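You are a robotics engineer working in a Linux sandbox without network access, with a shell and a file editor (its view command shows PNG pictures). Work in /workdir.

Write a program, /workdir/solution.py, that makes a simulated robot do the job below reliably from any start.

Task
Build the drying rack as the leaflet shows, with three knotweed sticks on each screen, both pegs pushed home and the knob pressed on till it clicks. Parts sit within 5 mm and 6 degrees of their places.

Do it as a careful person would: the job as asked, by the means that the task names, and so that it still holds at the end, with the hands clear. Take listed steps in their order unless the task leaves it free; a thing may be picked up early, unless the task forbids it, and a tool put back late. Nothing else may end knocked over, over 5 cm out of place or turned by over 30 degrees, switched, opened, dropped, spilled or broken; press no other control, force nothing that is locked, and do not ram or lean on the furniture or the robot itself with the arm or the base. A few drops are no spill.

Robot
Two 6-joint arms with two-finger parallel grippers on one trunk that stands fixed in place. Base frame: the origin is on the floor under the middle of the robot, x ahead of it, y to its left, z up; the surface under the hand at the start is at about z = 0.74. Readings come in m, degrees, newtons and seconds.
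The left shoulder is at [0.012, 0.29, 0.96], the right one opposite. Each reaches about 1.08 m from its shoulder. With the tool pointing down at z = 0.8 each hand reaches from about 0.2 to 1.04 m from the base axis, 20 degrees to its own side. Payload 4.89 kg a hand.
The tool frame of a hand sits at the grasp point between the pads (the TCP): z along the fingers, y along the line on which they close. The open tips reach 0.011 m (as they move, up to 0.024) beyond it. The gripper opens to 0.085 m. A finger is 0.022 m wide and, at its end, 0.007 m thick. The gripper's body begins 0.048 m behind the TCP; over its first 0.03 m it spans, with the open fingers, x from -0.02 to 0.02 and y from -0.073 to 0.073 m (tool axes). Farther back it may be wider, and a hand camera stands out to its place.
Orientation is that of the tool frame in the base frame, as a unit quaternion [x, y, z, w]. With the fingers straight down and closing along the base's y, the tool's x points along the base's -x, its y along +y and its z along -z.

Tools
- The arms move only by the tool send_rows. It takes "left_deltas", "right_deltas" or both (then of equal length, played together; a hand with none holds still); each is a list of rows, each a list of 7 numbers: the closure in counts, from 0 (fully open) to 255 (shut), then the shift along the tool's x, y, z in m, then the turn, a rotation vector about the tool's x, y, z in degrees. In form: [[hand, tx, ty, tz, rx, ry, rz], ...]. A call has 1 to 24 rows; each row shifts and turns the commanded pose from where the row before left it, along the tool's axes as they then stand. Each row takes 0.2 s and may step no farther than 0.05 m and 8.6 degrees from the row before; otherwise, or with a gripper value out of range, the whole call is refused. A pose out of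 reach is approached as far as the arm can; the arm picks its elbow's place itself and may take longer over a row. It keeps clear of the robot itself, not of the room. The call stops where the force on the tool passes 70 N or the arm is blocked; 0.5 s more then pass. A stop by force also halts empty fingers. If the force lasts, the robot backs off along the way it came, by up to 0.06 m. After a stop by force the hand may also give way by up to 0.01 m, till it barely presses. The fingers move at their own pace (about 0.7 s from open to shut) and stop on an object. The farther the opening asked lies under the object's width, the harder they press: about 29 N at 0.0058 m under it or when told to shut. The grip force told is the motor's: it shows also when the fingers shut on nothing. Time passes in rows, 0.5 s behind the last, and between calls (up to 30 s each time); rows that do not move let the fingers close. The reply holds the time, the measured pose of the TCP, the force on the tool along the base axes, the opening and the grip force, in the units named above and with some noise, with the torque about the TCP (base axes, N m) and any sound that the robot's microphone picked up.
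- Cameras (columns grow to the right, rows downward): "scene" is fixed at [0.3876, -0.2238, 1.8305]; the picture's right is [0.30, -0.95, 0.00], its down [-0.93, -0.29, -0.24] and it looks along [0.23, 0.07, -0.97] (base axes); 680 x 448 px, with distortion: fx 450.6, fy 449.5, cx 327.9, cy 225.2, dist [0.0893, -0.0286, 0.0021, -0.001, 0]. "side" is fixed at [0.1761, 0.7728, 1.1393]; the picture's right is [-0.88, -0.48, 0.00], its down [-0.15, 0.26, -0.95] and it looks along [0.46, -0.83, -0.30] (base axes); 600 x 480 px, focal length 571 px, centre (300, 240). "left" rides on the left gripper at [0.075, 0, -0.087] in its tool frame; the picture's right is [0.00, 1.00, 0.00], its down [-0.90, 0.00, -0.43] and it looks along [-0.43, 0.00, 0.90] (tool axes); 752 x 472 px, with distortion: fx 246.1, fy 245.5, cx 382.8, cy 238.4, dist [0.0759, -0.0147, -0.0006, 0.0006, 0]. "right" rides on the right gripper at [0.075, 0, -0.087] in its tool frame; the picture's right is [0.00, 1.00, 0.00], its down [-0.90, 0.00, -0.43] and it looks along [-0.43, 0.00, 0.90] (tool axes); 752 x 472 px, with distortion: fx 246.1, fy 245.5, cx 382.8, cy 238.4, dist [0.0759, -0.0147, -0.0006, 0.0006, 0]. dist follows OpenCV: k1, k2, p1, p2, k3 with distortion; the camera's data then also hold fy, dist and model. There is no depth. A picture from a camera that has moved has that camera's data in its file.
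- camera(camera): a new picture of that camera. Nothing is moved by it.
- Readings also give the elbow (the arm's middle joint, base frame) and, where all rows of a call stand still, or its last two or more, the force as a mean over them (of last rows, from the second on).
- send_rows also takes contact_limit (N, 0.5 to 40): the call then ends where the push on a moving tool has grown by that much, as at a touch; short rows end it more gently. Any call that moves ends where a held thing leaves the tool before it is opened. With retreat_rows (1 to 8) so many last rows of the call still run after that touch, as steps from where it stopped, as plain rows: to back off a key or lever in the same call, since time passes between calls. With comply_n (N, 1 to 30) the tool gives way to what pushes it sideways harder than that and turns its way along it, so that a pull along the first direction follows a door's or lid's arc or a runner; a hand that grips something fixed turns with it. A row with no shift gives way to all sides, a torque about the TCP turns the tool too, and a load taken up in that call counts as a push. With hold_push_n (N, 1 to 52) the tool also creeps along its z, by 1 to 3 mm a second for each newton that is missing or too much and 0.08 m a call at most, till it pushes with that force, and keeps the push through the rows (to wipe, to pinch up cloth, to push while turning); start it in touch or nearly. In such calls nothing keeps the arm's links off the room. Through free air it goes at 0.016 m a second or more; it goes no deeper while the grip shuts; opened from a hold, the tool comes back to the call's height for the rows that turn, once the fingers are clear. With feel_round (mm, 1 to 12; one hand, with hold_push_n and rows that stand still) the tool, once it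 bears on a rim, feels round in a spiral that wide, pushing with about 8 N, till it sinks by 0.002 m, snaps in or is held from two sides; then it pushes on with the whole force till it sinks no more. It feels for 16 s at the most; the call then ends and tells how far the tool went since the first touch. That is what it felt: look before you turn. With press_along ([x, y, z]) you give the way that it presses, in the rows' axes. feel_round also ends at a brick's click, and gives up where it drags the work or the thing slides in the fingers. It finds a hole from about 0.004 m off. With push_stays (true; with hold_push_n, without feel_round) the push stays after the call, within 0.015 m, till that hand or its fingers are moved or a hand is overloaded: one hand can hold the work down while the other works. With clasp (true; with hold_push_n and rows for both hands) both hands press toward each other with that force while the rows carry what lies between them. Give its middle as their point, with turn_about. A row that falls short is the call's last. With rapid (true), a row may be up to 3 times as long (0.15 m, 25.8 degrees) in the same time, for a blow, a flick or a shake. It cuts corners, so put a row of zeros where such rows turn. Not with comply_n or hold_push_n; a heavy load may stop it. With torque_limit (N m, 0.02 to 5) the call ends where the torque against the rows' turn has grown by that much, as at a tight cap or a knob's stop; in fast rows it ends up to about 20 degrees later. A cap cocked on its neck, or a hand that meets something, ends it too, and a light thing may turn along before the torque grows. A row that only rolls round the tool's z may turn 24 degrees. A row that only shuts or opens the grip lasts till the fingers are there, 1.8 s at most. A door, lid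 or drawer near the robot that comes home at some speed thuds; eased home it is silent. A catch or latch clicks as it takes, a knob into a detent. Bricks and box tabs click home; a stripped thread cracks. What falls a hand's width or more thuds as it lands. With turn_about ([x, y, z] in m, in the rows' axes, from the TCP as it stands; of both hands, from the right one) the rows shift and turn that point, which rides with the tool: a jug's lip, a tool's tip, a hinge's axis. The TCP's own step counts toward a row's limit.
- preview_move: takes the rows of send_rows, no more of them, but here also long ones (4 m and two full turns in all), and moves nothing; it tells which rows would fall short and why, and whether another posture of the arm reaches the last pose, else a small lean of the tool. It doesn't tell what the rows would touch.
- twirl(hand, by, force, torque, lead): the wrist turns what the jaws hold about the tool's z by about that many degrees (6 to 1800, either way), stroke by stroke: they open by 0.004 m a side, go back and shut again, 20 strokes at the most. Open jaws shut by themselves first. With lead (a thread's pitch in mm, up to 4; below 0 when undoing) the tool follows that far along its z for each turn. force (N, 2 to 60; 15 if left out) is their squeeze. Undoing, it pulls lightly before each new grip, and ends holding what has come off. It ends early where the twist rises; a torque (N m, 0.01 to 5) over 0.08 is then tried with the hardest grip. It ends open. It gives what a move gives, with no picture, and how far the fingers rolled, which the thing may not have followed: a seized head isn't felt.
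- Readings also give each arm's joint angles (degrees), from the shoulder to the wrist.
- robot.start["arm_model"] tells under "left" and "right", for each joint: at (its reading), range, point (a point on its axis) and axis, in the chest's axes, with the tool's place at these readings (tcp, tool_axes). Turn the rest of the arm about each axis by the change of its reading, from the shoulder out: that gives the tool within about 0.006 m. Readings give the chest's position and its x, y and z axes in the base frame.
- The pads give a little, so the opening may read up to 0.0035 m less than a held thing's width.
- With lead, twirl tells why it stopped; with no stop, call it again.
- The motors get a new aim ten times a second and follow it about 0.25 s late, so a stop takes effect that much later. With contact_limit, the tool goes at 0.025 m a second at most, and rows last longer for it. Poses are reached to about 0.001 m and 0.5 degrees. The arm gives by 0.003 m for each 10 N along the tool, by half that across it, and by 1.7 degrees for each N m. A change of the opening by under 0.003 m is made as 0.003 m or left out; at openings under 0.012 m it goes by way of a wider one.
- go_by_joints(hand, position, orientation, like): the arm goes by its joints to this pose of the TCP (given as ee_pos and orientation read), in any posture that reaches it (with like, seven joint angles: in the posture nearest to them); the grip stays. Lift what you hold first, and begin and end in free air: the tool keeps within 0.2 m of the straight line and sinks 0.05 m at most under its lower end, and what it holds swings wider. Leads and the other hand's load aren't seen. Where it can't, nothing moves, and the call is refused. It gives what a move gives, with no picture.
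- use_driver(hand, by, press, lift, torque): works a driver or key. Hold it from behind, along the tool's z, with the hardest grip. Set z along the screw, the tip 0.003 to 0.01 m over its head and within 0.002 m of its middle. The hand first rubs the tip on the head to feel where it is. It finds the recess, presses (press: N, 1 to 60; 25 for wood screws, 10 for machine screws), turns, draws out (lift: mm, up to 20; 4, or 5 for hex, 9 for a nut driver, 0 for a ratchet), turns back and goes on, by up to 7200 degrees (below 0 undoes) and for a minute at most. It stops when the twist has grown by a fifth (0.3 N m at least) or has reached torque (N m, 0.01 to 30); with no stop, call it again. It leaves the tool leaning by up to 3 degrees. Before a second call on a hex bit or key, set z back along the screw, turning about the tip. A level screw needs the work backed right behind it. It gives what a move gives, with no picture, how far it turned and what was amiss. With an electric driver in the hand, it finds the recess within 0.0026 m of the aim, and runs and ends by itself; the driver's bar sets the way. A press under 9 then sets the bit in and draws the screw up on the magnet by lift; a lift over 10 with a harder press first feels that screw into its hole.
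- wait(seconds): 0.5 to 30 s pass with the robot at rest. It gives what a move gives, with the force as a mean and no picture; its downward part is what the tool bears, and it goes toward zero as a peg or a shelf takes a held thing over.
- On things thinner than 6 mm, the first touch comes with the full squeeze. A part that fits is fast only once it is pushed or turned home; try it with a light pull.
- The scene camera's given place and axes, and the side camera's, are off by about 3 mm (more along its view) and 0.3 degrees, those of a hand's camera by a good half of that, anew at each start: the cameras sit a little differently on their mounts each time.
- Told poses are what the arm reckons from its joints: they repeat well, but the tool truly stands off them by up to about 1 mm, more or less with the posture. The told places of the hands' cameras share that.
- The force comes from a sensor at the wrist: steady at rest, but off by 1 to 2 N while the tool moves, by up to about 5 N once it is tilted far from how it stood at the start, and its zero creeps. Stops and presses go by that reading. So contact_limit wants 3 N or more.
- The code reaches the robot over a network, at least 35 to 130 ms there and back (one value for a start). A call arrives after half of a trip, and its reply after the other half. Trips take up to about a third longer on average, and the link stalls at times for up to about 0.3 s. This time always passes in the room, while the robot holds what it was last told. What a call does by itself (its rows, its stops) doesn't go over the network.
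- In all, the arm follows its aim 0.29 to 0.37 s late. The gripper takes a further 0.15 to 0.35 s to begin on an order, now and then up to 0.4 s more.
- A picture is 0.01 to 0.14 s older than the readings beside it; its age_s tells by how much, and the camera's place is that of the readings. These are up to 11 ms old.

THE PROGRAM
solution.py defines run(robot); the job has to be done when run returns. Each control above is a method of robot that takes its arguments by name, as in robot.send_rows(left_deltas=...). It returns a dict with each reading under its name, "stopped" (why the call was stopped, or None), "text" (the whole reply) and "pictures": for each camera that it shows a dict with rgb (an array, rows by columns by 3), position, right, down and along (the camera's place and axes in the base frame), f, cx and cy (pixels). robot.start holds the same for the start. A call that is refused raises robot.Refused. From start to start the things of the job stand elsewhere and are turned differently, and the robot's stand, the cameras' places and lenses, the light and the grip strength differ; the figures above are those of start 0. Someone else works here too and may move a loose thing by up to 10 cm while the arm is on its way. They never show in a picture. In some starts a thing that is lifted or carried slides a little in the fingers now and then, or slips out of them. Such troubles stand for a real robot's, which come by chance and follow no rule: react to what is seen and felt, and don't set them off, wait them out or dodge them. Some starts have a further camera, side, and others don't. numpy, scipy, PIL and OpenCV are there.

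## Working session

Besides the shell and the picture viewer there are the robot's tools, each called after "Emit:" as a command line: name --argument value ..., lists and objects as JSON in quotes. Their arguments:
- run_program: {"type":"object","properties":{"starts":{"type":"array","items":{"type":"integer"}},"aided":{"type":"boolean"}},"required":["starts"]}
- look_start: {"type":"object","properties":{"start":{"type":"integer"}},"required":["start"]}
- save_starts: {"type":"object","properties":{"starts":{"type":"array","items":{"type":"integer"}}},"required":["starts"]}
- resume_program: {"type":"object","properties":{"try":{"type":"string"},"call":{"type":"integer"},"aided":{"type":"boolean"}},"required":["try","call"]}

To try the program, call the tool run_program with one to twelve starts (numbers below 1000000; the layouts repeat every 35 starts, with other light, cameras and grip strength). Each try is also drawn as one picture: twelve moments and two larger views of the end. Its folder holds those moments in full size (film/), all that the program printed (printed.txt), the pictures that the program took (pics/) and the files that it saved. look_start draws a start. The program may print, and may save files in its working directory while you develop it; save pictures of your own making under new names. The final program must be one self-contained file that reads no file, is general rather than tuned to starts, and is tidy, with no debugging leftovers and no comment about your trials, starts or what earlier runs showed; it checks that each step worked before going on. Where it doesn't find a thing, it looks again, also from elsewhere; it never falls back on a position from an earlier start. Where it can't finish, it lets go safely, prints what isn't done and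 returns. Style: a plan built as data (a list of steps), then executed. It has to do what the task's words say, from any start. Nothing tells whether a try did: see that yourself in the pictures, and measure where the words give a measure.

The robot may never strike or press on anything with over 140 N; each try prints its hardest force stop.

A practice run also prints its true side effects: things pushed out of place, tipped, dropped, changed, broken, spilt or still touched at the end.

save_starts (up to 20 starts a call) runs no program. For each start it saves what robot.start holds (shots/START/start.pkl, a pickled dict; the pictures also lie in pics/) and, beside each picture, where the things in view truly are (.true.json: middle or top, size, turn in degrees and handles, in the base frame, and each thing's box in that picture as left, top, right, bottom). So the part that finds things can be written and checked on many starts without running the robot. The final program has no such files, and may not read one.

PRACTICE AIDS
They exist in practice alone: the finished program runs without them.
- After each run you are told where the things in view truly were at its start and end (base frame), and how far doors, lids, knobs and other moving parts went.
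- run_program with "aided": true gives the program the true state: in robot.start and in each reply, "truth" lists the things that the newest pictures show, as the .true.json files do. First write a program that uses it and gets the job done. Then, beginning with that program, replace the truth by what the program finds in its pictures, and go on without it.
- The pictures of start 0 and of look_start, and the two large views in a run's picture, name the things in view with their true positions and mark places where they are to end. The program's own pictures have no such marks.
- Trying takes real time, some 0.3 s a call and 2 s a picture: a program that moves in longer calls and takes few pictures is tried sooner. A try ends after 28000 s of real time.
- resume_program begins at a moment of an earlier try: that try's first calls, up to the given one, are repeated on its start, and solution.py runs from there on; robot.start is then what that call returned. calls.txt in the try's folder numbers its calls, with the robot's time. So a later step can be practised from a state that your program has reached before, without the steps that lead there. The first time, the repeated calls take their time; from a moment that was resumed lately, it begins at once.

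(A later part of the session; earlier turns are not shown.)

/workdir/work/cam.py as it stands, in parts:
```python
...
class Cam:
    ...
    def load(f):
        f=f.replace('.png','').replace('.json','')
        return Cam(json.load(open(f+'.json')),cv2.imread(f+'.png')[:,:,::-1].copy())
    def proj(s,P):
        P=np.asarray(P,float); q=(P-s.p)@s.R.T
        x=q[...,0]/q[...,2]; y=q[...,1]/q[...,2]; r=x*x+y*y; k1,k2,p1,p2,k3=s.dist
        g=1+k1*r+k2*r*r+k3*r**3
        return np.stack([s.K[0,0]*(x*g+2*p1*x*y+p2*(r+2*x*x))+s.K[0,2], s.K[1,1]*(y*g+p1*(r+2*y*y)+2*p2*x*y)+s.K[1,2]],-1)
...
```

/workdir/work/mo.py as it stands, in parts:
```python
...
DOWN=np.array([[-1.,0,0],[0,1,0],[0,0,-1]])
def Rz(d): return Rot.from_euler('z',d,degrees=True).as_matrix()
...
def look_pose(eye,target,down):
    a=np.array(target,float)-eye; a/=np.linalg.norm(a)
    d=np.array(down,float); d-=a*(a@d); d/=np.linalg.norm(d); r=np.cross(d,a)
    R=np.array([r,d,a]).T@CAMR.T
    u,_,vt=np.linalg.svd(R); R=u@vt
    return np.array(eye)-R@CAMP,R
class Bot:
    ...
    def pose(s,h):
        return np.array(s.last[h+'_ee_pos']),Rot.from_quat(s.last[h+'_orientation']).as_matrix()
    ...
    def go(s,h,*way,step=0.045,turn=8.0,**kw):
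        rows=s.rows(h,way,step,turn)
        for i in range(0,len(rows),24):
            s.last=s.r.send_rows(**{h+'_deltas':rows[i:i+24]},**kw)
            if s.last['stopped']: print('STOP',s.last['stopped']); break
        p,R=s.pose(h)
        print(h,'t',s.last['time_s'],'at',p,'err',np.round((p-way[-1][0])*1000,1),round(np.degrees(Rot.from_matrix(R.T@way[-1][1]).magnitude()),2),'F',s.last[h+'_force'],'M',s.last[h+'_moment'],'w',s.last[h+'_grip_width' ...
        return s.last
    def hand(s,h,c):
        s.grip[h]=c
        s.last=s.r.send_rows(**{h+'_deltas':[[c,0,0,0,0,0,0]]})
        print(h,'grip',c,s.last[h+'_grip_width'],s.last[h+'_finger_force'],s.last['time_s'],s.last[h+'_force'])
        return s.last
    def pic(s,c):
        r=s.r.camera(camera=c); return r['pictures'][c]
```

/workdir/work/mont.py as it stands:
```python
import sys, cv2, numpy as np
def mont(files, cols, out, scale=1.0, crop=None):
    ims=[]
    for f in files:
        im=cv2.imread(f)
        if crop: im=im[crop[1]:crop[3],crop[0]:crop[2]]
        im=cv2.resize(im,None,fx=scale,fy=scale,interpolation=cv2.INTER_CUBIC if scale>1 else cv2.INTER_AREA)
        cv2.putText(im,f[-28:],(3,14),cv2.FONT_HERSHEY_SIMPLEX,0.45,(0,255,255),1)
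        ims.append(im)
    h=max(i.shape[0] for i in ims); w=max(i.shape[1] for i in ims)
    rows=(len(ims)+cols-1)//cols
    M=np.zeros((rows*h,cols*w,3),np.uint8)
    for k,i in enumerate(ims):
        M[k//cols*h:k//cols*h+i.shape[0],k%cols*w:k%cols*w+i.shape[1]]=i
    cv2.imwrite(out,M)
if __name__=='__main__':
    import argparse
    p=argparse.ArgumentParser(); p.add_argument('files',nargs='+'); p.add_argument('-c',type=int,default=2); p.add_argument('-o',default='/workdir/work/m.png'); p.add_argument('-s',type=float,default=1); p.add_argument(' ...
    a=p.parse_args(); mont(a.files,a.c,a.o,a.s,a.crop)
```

View /workdir/work/a.png

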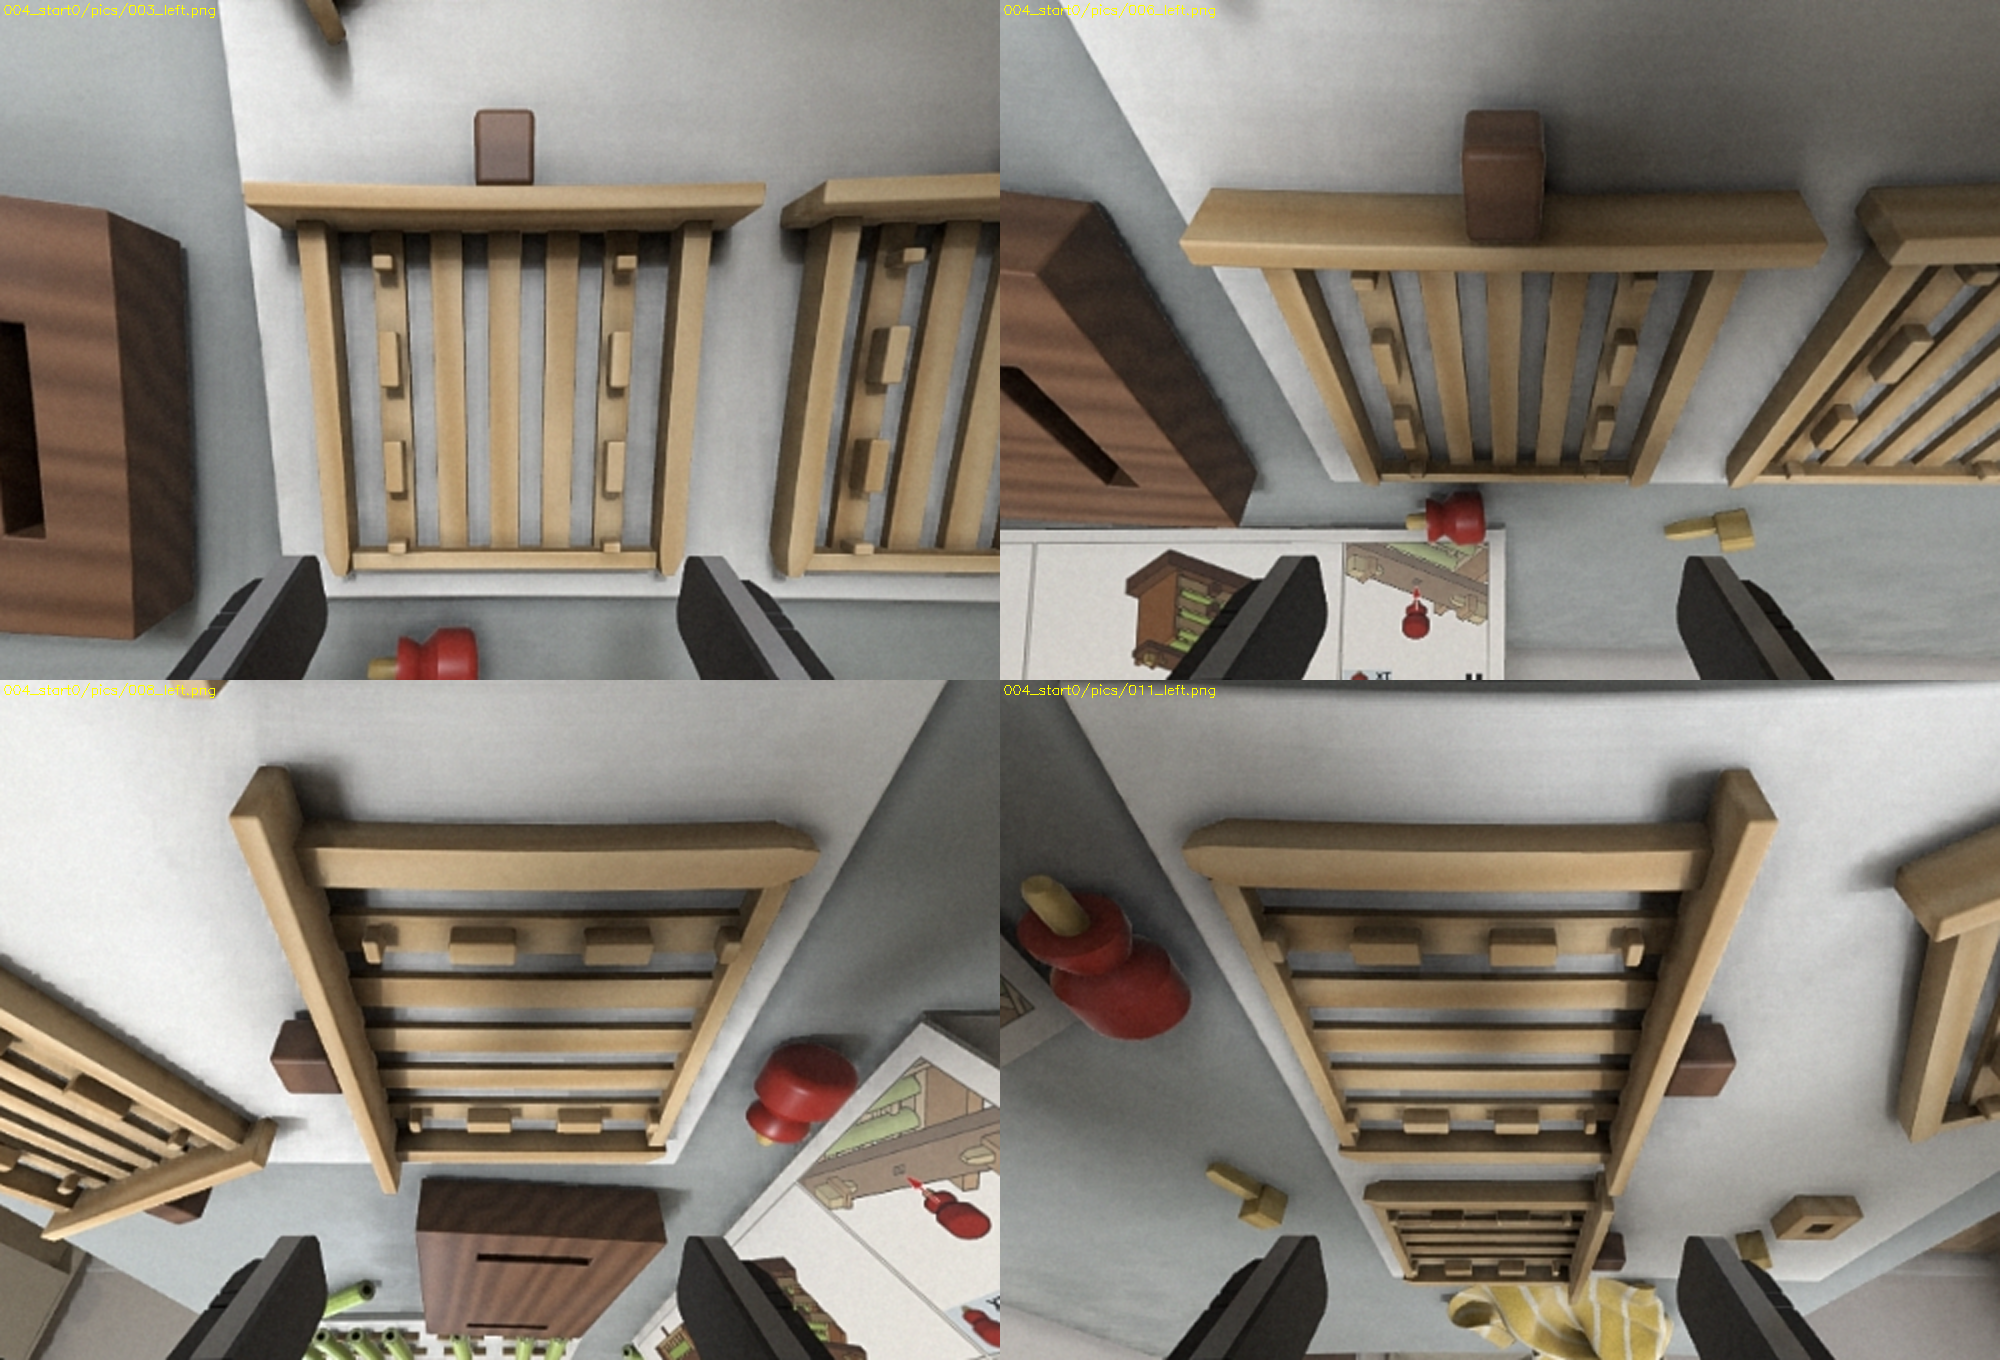

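View /workdir/work/b.png

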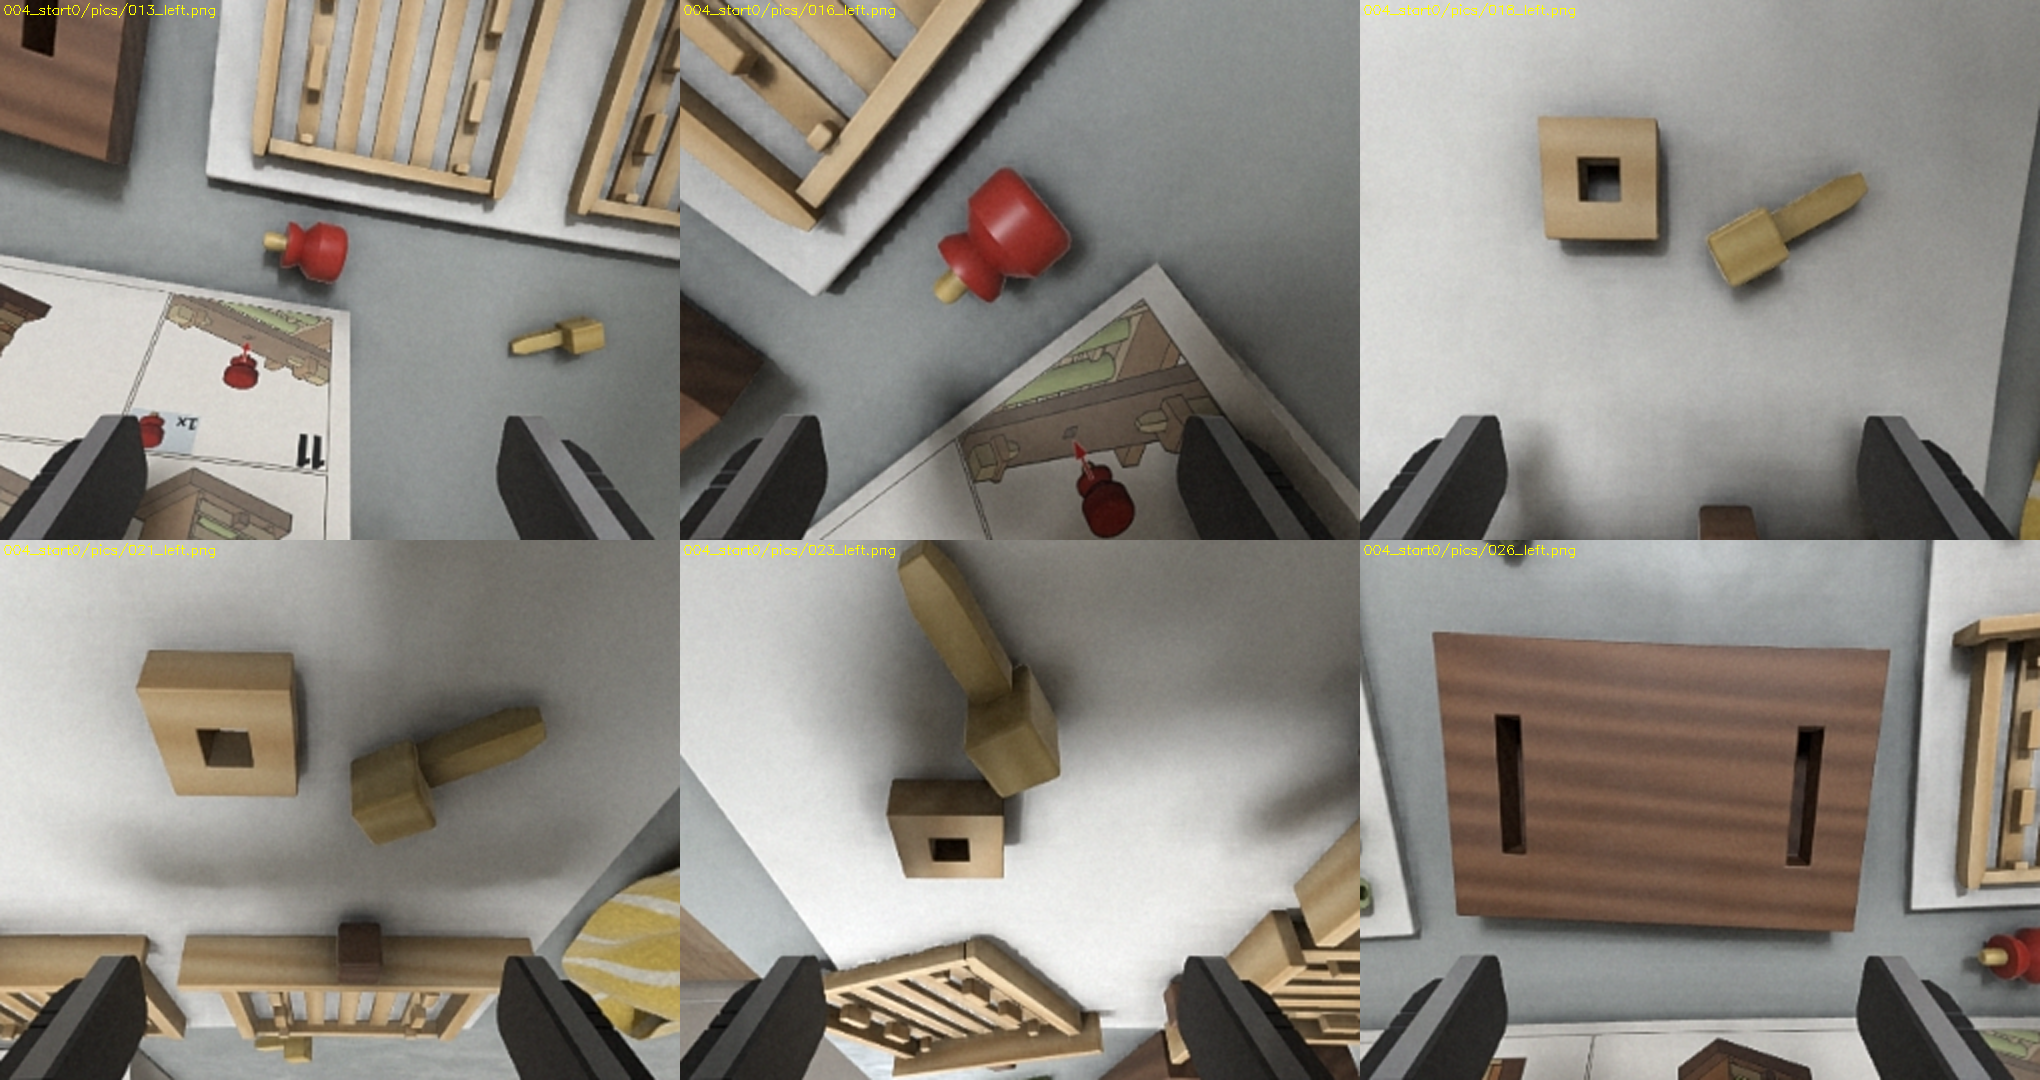

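```bash
cd /workdir; L=(runs/004_start0/pics/*right.png); python3 work/mont.py ${L[@]:2:6} -c 3 -s 1.8 --crop 190 0 570 340 -o work/a.png;  python3 work/mont.py ${L[@]:8:4} -c 2 -s 1.8 --crop 150 0 600 340 -o work/b.png
```

```text
(no output)
```

View /workdir/work/a.png

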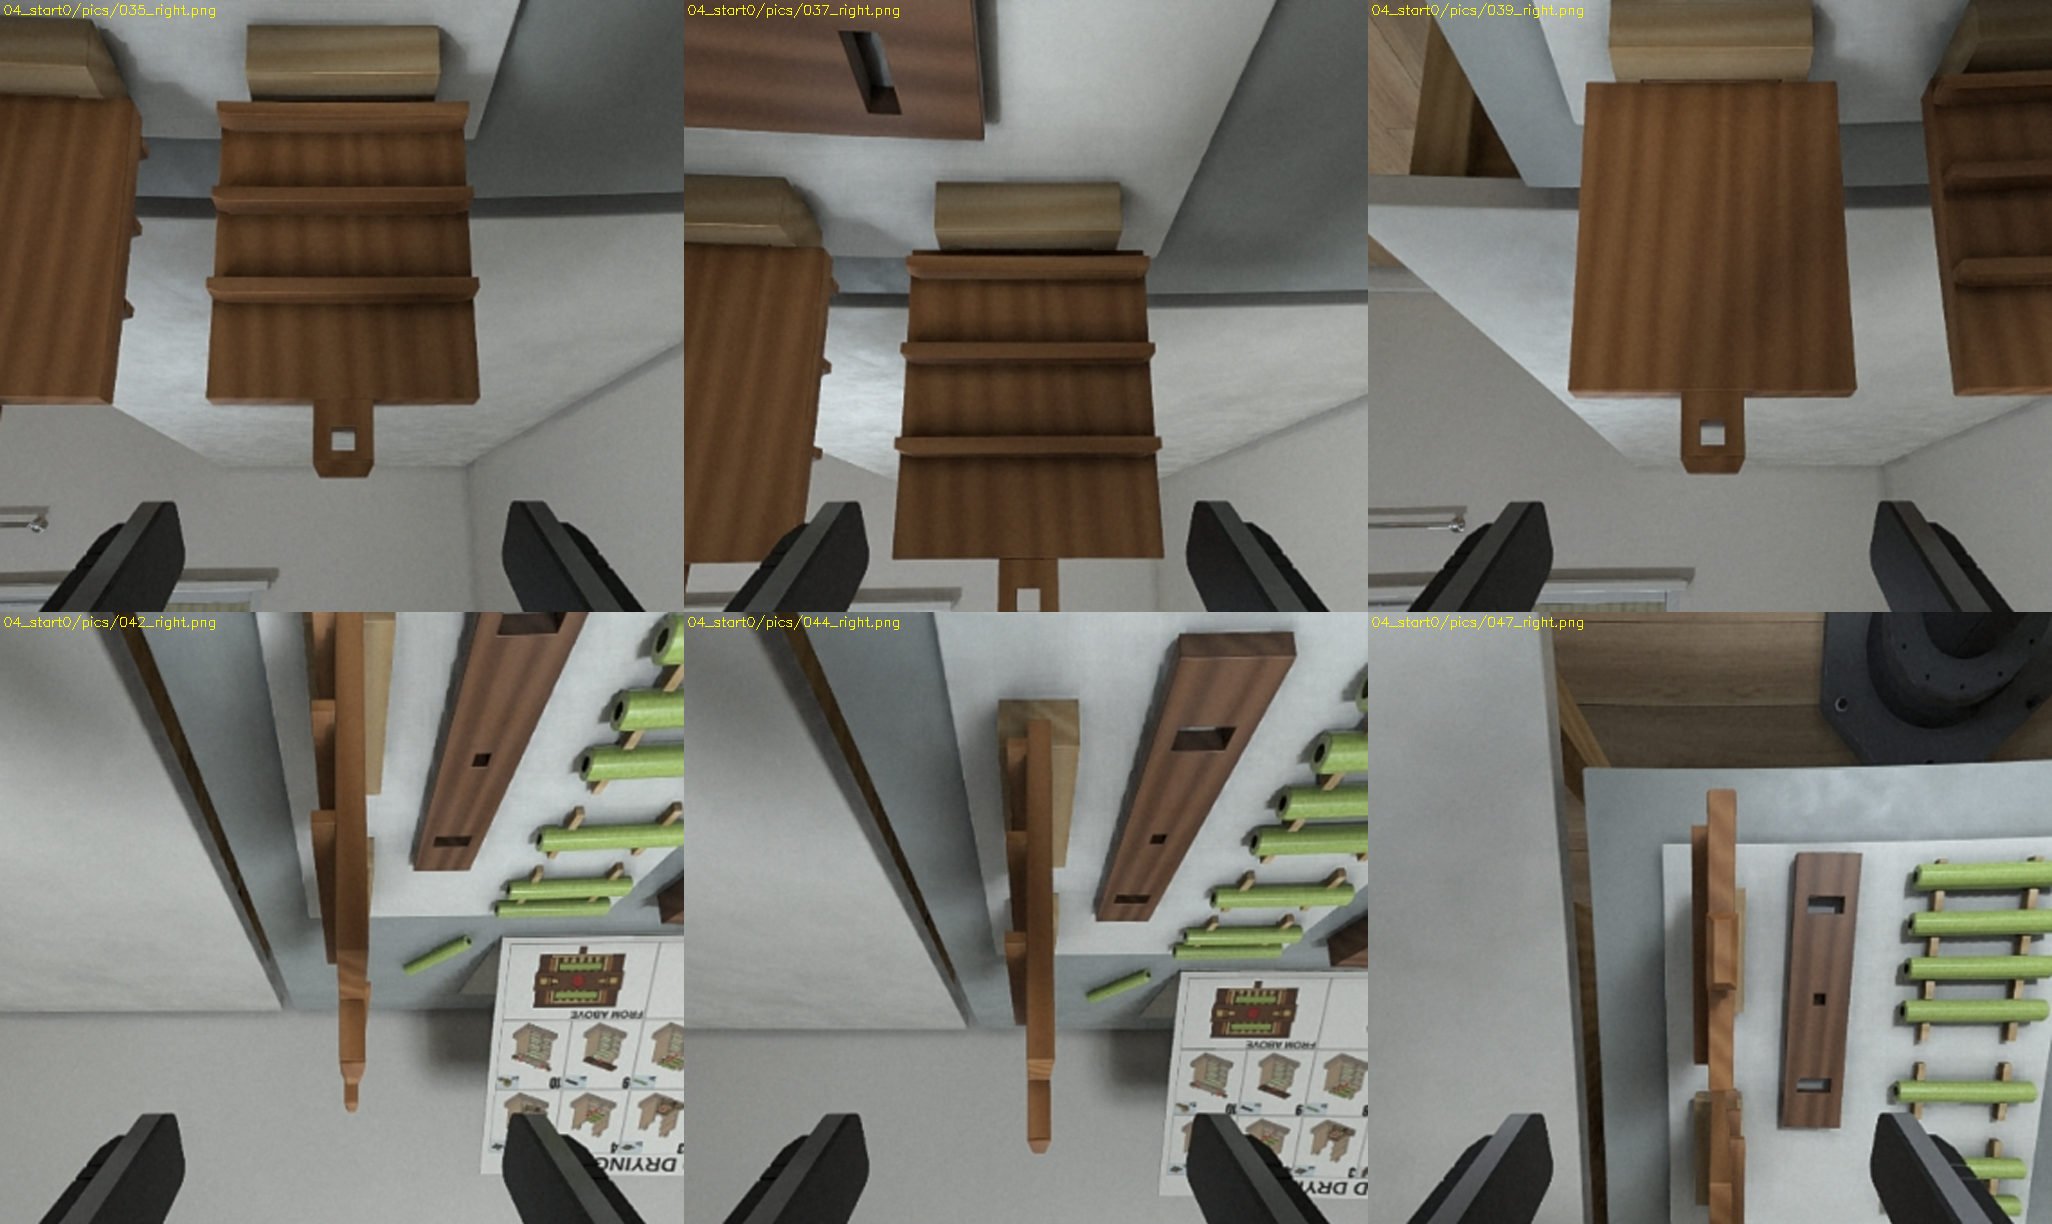

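View /workdir/work/b.png

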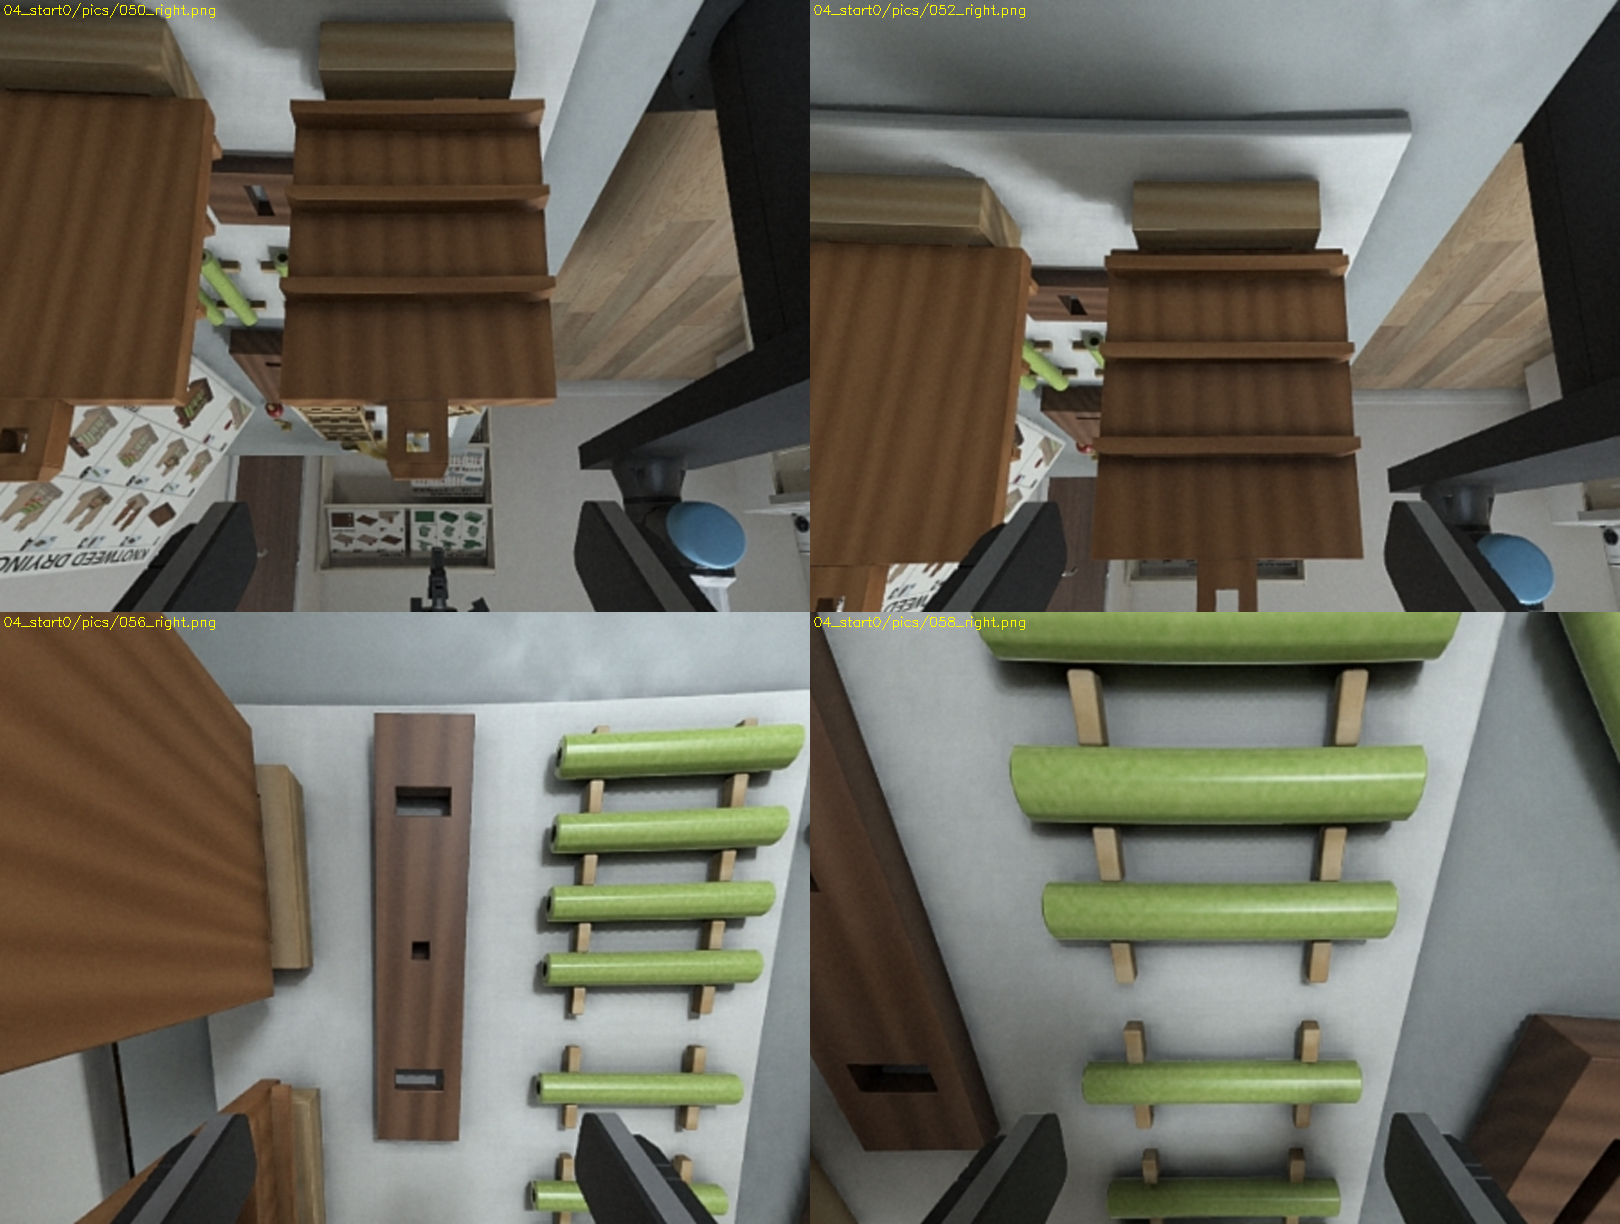

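```bash
cd /workdir; cat > solution.py <<'E'
import sys,os
sys.path.insert(0,'/workdir/work')
from mo import *
import pickle
def run(robot):
    b=Bot(robot); log=[]
    P=np.array([0.6,-0.12,1.1])
    b.go('left',([0.55,0.3,1.15],DOWN))
    b.go('right',(P,DOWN))
    eye=P+np.array([0,0.26,0.07])
    b.go('left',look_pose(eye,P+[0,0,0.11],[0,0,1]))
    def shot(tag):
        b.last=robot.wait(seconds=0.5)
        log.append((tag,b.pic('left'),b.pic('right'),b.pose('right'),b.last['right_grip_width']))
    shot('y0')
    b.go('right',(P,Rz(90)@DOWN)); shot('x0')
    for c in (60,120,180,210,255):
        b.hand('right',c); b.hand('right',c); shot('x%d'%c)
    b.go('right',(P,DOWN)); shot('y255')
    b.go('right',(P,Rz(-90)@DOWN)); shot('xm255')
    pickle.dump(log,open('grip.pkl','wb'))
E
```

```text
(no output)
```

Emit:
run_program --starts '[0]'

```text
start 0: the program ran to its end; ended at 41 s after 43 calls; force stops 0; side effects: none; picture: runs/005_start0/film.png
truly, at the start (base frame, m): drying rack base middle [0.741, -0.054, 0.756], turned -96.0 degrees; rack side middle [0.585, -0.444, 0.848], turned -90.0 degrees; rack side middle [0.735, -0.436, 0.848], turned 90.0 degrees; top rail middle [0.619, -0.366, 0.755], turned 179.0 degrees; peeled knotweed stick middle [0.535, -0.255, 0.757], turned -90.0 degrees; peeled knotweed stick middle [0.566, -0.255, 0.757], turned -90.0 degrees; peeled knotweed stick middle [0.597, -0.255, 0.757], turned -90.0 degrees; peeled knotweed stick middle [0.628, -0.255, 0.757], turned -90.0 degrees; peeled knotweed stick middle [0.905, -0.336, 0.748], turned -36.0 degrees; peeled knotweed stick middle [0.69, -0.255, 0.757], turned -90.0 degrees; peeled knotweed stick middle [0.592, -0.142, 0.748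], turned 43.0 degrees; peeled knotweed stick middle [0.752, -0.255, 0.757], turned -90.0 degrees; peeled knotweed stick middle [0.783, -0.255, 0.757], turned -90.0 degrees; slatted screen middle [0.556, 0.111, 0.76], turned 28.0 degrees; slatted screen middle [0.73, 0.15, 0.76], turned -90.0 degrees; slatted screen middle [0.73, 0.303, 0.76], turned -90.0 degrees
truly, at the end (base frame, m): drying rack base middle [0.741, -0.054, 0.756], turned -96.0 degrees; rack side middle [0.585, -0.444, 0.848], turned -90.0 degrees; rack side middle [0.735, -0.436, 0.848], turned 90.0 degrees; top rail middle [0.619, -0.366, 0.755], turned 179.0 degrees; peeled knotweed stick middle [0.535, -0.255, 0.757], turned -90.0 degrees; peeled knotweed stick middle [0.566, -0.255, 0.757], turned -90.0 degrees; peeled knotweed stick middle [0.597, -0.255, 0.757], turned -90.0 degrees; peeled knotweed stick middle [0.628, -0.255, 0.757], turned -90.0 degrees; peeled knotweed stick middle [0.905, -0.336, 0.748], turned -36.0 degrees; peeled knotweed stick middle [0.69, -0.255, 0.757], turned -90.0 degrees; peeled knotweed stick middle [0.592, -0.142, 0.748], turned 43.0 degrees; peeled knotweed stick middle [0.752, -0.255, 0.757], turned -90.0 degrees; peeled knotweed stick middle [0.783, -0.255, 0.757], turned -90.0 degrees; slatted screen middle [0.556, 0.111, 0.76], turned 28.0 degrees; slatted screen middle [0.73, 0.15, 0.76], turned -90.0 degrees; slatted screen middle [0.73, 0.303, 0.76], turned -90.0 degrees
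left t 1.9 at [0.5498 0.3003 1.15  ] err [-0.2  0.3  0. ] 0.23 F [-0.4, -0.1, -0.1] M [0.03, -0.06, 0.02] w 0.0852 [-1.8, -0.8, 0.0, 89.8, 89.0, 89.8, -1.8] pics []
right t 4.1 at [ 0.5992 -0.1195  1.0999] err [-0.8  0.5 -0.1] 0.23 F [-0.1, -0.4, 0.7] M [0.08, -0.05, -0.01] w 0.0852 [16.7, 15.3, 0.0, 78.9, 94.1, 90.2, 16.7] pics []
left t 7.7 at [0.6003 0.0348 1.2176] err [ 0.3 -0.3  0.7] 0.29 F [-0.7, -0.4, -1.2] M [-0.19, 0.0, 0.11] w 0.0852 [2.1, 9.1, 0.0, 96.5, 113.5, 16.9, -81.7] pics []
right t 12.1 at [ 0.5994 -0.12    1.1001] err [-0.6  0.   0.1] 0.23 F [0.0, 0.4, 0.6] M [-0.06, -0.02, 0.01] w 0.0852 [16.5, 15.3, 0.0, 78.8, 94.0, 89.9, -73.4] pics []
right grip 60 0.0653 0.1 14.8 [0.0, 0.2, 0.7]
right grip 60 0.0653 0.2 15.8 [0.4, 0.7, 0.4]
right grip 120 0.0451 0.1 18.5 [-0.1, 0.1, 0.3]
right grip 120 0.0451 0.0 19.4 [-0.2, 0.3, 0.3]
right grip 180 0.0252 0.0 22.1 [0.1, 0.4, 0.3]
right grip 180 0.0252 0.1 23.1 [0.1, 0.2, 0.4]
right grip 210 0.0151 0.1 25.6 [0.3, 0.2, 0.4]
right grip 210 0.0151 0.0 26.6 [0.0, 0.1, 0.7]
right grip 255 0.0 22.0 29.5 [0.0, 0.1, 0.5]
right grip 255 0.0 21.7 30.4 [0.0, 0.6, 0.5]
right t 34.9 at [ 0.5994 -0.1198  1.1001] err [-0.6  0.2  0.1] 0.26 F [-0.2, -0.1, 0.3] M [0.0, -0.07, 0.03] w 0.0 [16.6, 15.2, 0.0, 79.0, 94.3, 90.0, 16.4] pics []
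right t 39.4 at [ 0.6005 -0.1206  1.1005] err [ 0.5 -0.6  0.5] 0.34 F [0.5, -0.5, 0.0] M [0.06, 0.08, 0.01] w 0.0 [16.5, 15.4, 0.0, 78.6, 93.8, 90.1, 106.8] pics []
```

Emit:
save_starts --starts '[35,36,37,38,1001,1002,50003,50004]'

```text
shots/35: start.pkl, pics/000_scene.true.json, pics/000_right.true.json, pics/000_left.true.json, pics/000_side.true.json
shots/36: start.pkl, pics/000_scene.true.json, pics/000_right.true.json, pics/000_left.true.json, pics/000_side.true.json
shots/37: start.pkl, pics/000_scene.true.json, pics/000_right.true.json, pics/000_left.true.json, pics/000_side.true.json
shots/38: start.pkl, pics/000_scene.true.json, pics/000_right.true.json, pics/000_left.true.json, pics/000_side.true.json
shots/1001: start.pkl, pics/000_scene.true.json, pics/000_right.true.json, pics/000_left.true.json, pics/000_side.true.json
shots/1002: start.pkl, pics/000_scene.true.json, pics/000_right.true.json, pics/000_left.true.json, pics/000_side.true.json
shots/50003: start.pkl, pics/000_scene.true.json, pics/000_right.true.json, pics/000_left.true.json, pics/000_side.true.json
shots/50004: start.pkl, pics/000_scene.true.json, pics/000_right.true.json, pics/000_left.true.json, pics/000_side.true.json
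```

```bash
cd /workdir; python3 -c "
import pickle,glob,numpy as np
from scipy.spatial.transform import Rotation as Rot
for s in [0,1,2,3,35,36,37,38,1001,1002,50003,50004]:
    d=pickle.load(open(f'shots/{s}/start.pkl','rb')); P=d['pictures']
    o=[]
    for h in ('left','right'):
        R=Rot.from_quat(d[h+'_orientation']).as_matrix(); c=P[h]
        o+=[np.round(R.T@(c['position']-d[h+'_ee_pos'])*1000,1),np.round(R.T@c['along'],3)]
    print(s,list(P),*o,c['f'],c['cx'],c['cy'],c['rgb'].shape,P['scene']['f'],P['scene']['position'],d['left_ee_pos'],d['right_ee_pos'])
"
```

```text
0 ['scene', 'right', 'left', 'side'] [ 74.5  -0.3 -86.3] [-0.428 -0.001  0.904] [ 74.3  -0.3 -87.8] [-0.429 -0.001  0.903] 246.1 382.8 238.4 (472, 752, 3) 450.6 [ 0.3876 -0.2238  1.8305] [0.5519, 0.097, 1.0348] [0.6648, -0.391, 1.0759]
1 ['scene', 'right', 'left', 'side'] [ 74.6   0.5 -86.4] [-0.43  -0.001  0.903] [ 74.6   0.5 -87.8] [-0.43  -0.     0.903] 246.1 382.8 238.4 (472, 752, 3) 574.9 [ 0.2677 -0.4148  2.21  ] [0.5597, 0.0338, 1.0326] [0.4956, -0.4373, 1.0107]
2 ['scene', 'right', 'left', 'side'] [ 75.3   0.6 -86.5] [-0.429 -0.002  0.903] [ 75.1   0.6 -87.4] [-0.429 -0.001  0.903] 246.1 382.8 238.4 (472, 752, 3) 606.0 [ 0.7117 -0.1372  1.8879] [0.5592, 0.0433, 1.086] [0.6188, -0.4461, 1.03]
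3 ['scene', 'right', 'left', 'side'] [ 74.2   0.1 -86.3] [-0.43  -0.     0.903] [ 74.7   0.2 -88. ] [-0.43  -0.001  0.903] 246.1 382.8 238.4 (472, 752, 3) 466.7 [ 0.3129 -0.2527  1.8173] [0.5324, 0.1737, 1.0573] [0.6375, -0.432, 1.0072]
35 ['scene', 'right', 'left', 'side'] [ 75.8   0.  -86.2] [-0.43   0.001  0.903] [ 75.8  -0.1 -87.8] [-0.429  0.001  0.903] 246.1 382.8 238.4 (472, 752, 3) 606.0 [ 0.1881 -0.2598  2.1343] [0.5523, 0.0953, 1.0626] [0.5913, -0.3342, 1.0009]
36 ['scene', 'right', 'left', 'side'] [ 75.5  -0.5 -86.2] [-0.43   0.001  0.903] [ 75.   -0.4 -87.9] [-0.429  0.     0.903] 246.1 382.8 238.4 (472, 752, 3) 606.0 [ 0.7714 -0.173   1.8959] [0.5606, 0.0093, 1.0606] [0.5664, -0.5298, 1.0535]
37 ['scene', 'right', 'left', 'side'] [ 74.9   0.2 -86.7] [-0.43  -0.001  0.903] [ 74.7   0.7 -87.7] [-0.432 -0.002  0.902] 246.1 382.8 238.4 (472, 752, 3) 585.7 [ 0.9444 -0.1633  1.833 ] [0.5553, 0.0815, 1.0186] [0.519, -0.4461, 1.0355]
38 ['scene', 'right', 'left', 'side'] [ 75.    0.9 -86.5] [-0.428 -0.001  0.904] [ 74.9   0.3 -88.2] [-0.428 -0.     0.904] 246.1 382.8 238.4 (472, 752, 3) 523.4 [ 0.2568 -0.1124  1.829 ] [0.5839, 0.1356, 1.0917] [0.5656, -0.3825, 1.0015]
1001 ['scene', 'right', 'left', 'side'] [ 75.1  -0.5 -86.3] [-0.43  -0.001  0.903] [ 75.1  -0.6 -87.8] [-0.43  -0.001  0.903] 246.1 382.8 238.4 (472, 752, 3) 556.9 [ 0.3989 -0.3117  1.8717] [0.5534, 0.0889, 1.0768] [0.5049, -0.4209, 1.0762]
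1002 ['scene', 'right', 'left', 'side'] [ 74.6   0.9 -86.5] [-0.43  -0.001  0.903] [ 74.6   0.5 -88.1] [-0.431 -0.     0.902] 246.1 382.8 238.4 (472, 752, 3) 480.0 [ 0.281  -0.1012  1.7939] [0.5434, 0.1365, 1.0429] [0.6192, -0.3279, 1.0712]
50003 ['scene', 'right', 'left', 'side'] [ 74.7  -0.  -86.2] [-0.43   0.001  0.903] [ 74.3   0.1 -87.7] [-0.43   0.001  0.903] 246.1 382.8 238.4 (472, 752, 3) 606.0 [ 0.0986 -0.0795  2.1562] [0.5556, 0.0722, 1.0927] [0.5565, -0.3689, 0.9978]
50004 ['scene', 'right', 'left', 'side'] [ 75.6  -0.1 -86.4] [-0.43   0.001  0.903] [ 75.7  -0.1 -87.9] [-0.43   0.001  0.903] 246.1 382.8 238.4 (472, 752, 3) 417.6 [ 0.4099 -0.2753  1.8259] [0.6012, 0.0712, 1.0408] [0.5801, -0.4044, 1.0055]
```

```bash
cd /workdir; cat > work/g1.py <<'E'
import pickle,sys,numpy as np,cv2
sys.path.insert(0,'work'); from cam import *
log=pickle.load(open('runs/005_start0/grip.pkl','rb'))
def ortho(c,o,u,v,ur,vr,res=0.4,step=10):
    U,V=np.meshgrid(np.arange(ur[0],ur[1],res),np.arange(vr[0],vr[1],res))
    P=o+U[...,None]*u/1000+V[...,None]*v/1000
    uv=c.proj(P).astype(np.float32)
    im=cv2.remap(c.rgb[:,:,::-1],uv[...,0],uv[...,1],cv2.INTER_CUBIC)
    im=(255*(im/255.)**0.55).astype(np.uint8)
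    ov=im.copy()
    for a in range(int(np.ceil(ur[0]/step))*step,ur[1],step):
        x=int((a-ur[0])/res); cv2.line(ov,(x,0),(x,im.shape[0]),(0,0,255) if a%50==0 else (255,255,0),1)
        if a%20==0: cv2.putText(im,str(a),(x-8,10),0,0.35,(0,0,200),1)
    for a in range(int(np.ceil(vr[0]/step))*step,vr[1],step):
        y=int((a-vr[0])/res); cv2.line(ov,(0,y),(im.shape[1],y),(0,0,255) if a%50==0 else (255,255,0),1)
        if a%20==0: cv2.putText(im,str(a),(0,y+3),0,0.35,(0,0,200),1)
    return cv2.addWeighted(im,0.8,ov,0.2,0)
if __name__=='__main__':
    ims=[]
    for i in (0,1,3,5,7,8):
        tag,l,r,(p,R),w=log[i]; c=Cam(l)
        u=R[:,0] if tag[0]=='y' else R[:,1]
        ims.append(ortho(c,p,u,R[:,2],(-90,120) if tag[0]=='y' else (-105,105),(-230,40),0.35))
    cv2.imwrite('work/m.png',np.vstack([np.hstack(ims[:3]),np.hstack(ims[3:])]))
E
python3 work/g1.py; python3 - <<'E'
import cv2,numpy as np
ims=[cv2.resize(cv2.imread(f'/workdir/shots/{s}/pics/000_{h}.png')[265:325,255:305],None,fx=4,fy=4,interpolation=cv2.INTER_CUBIC) for h in('left','right') for s in range(8)]
cv2.imwrite('/workdir/work/a.png',np.vstack([np.hstack(ims[:8]),np.hstack(ims[8:])]))
E
```

```text
(no output)
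```

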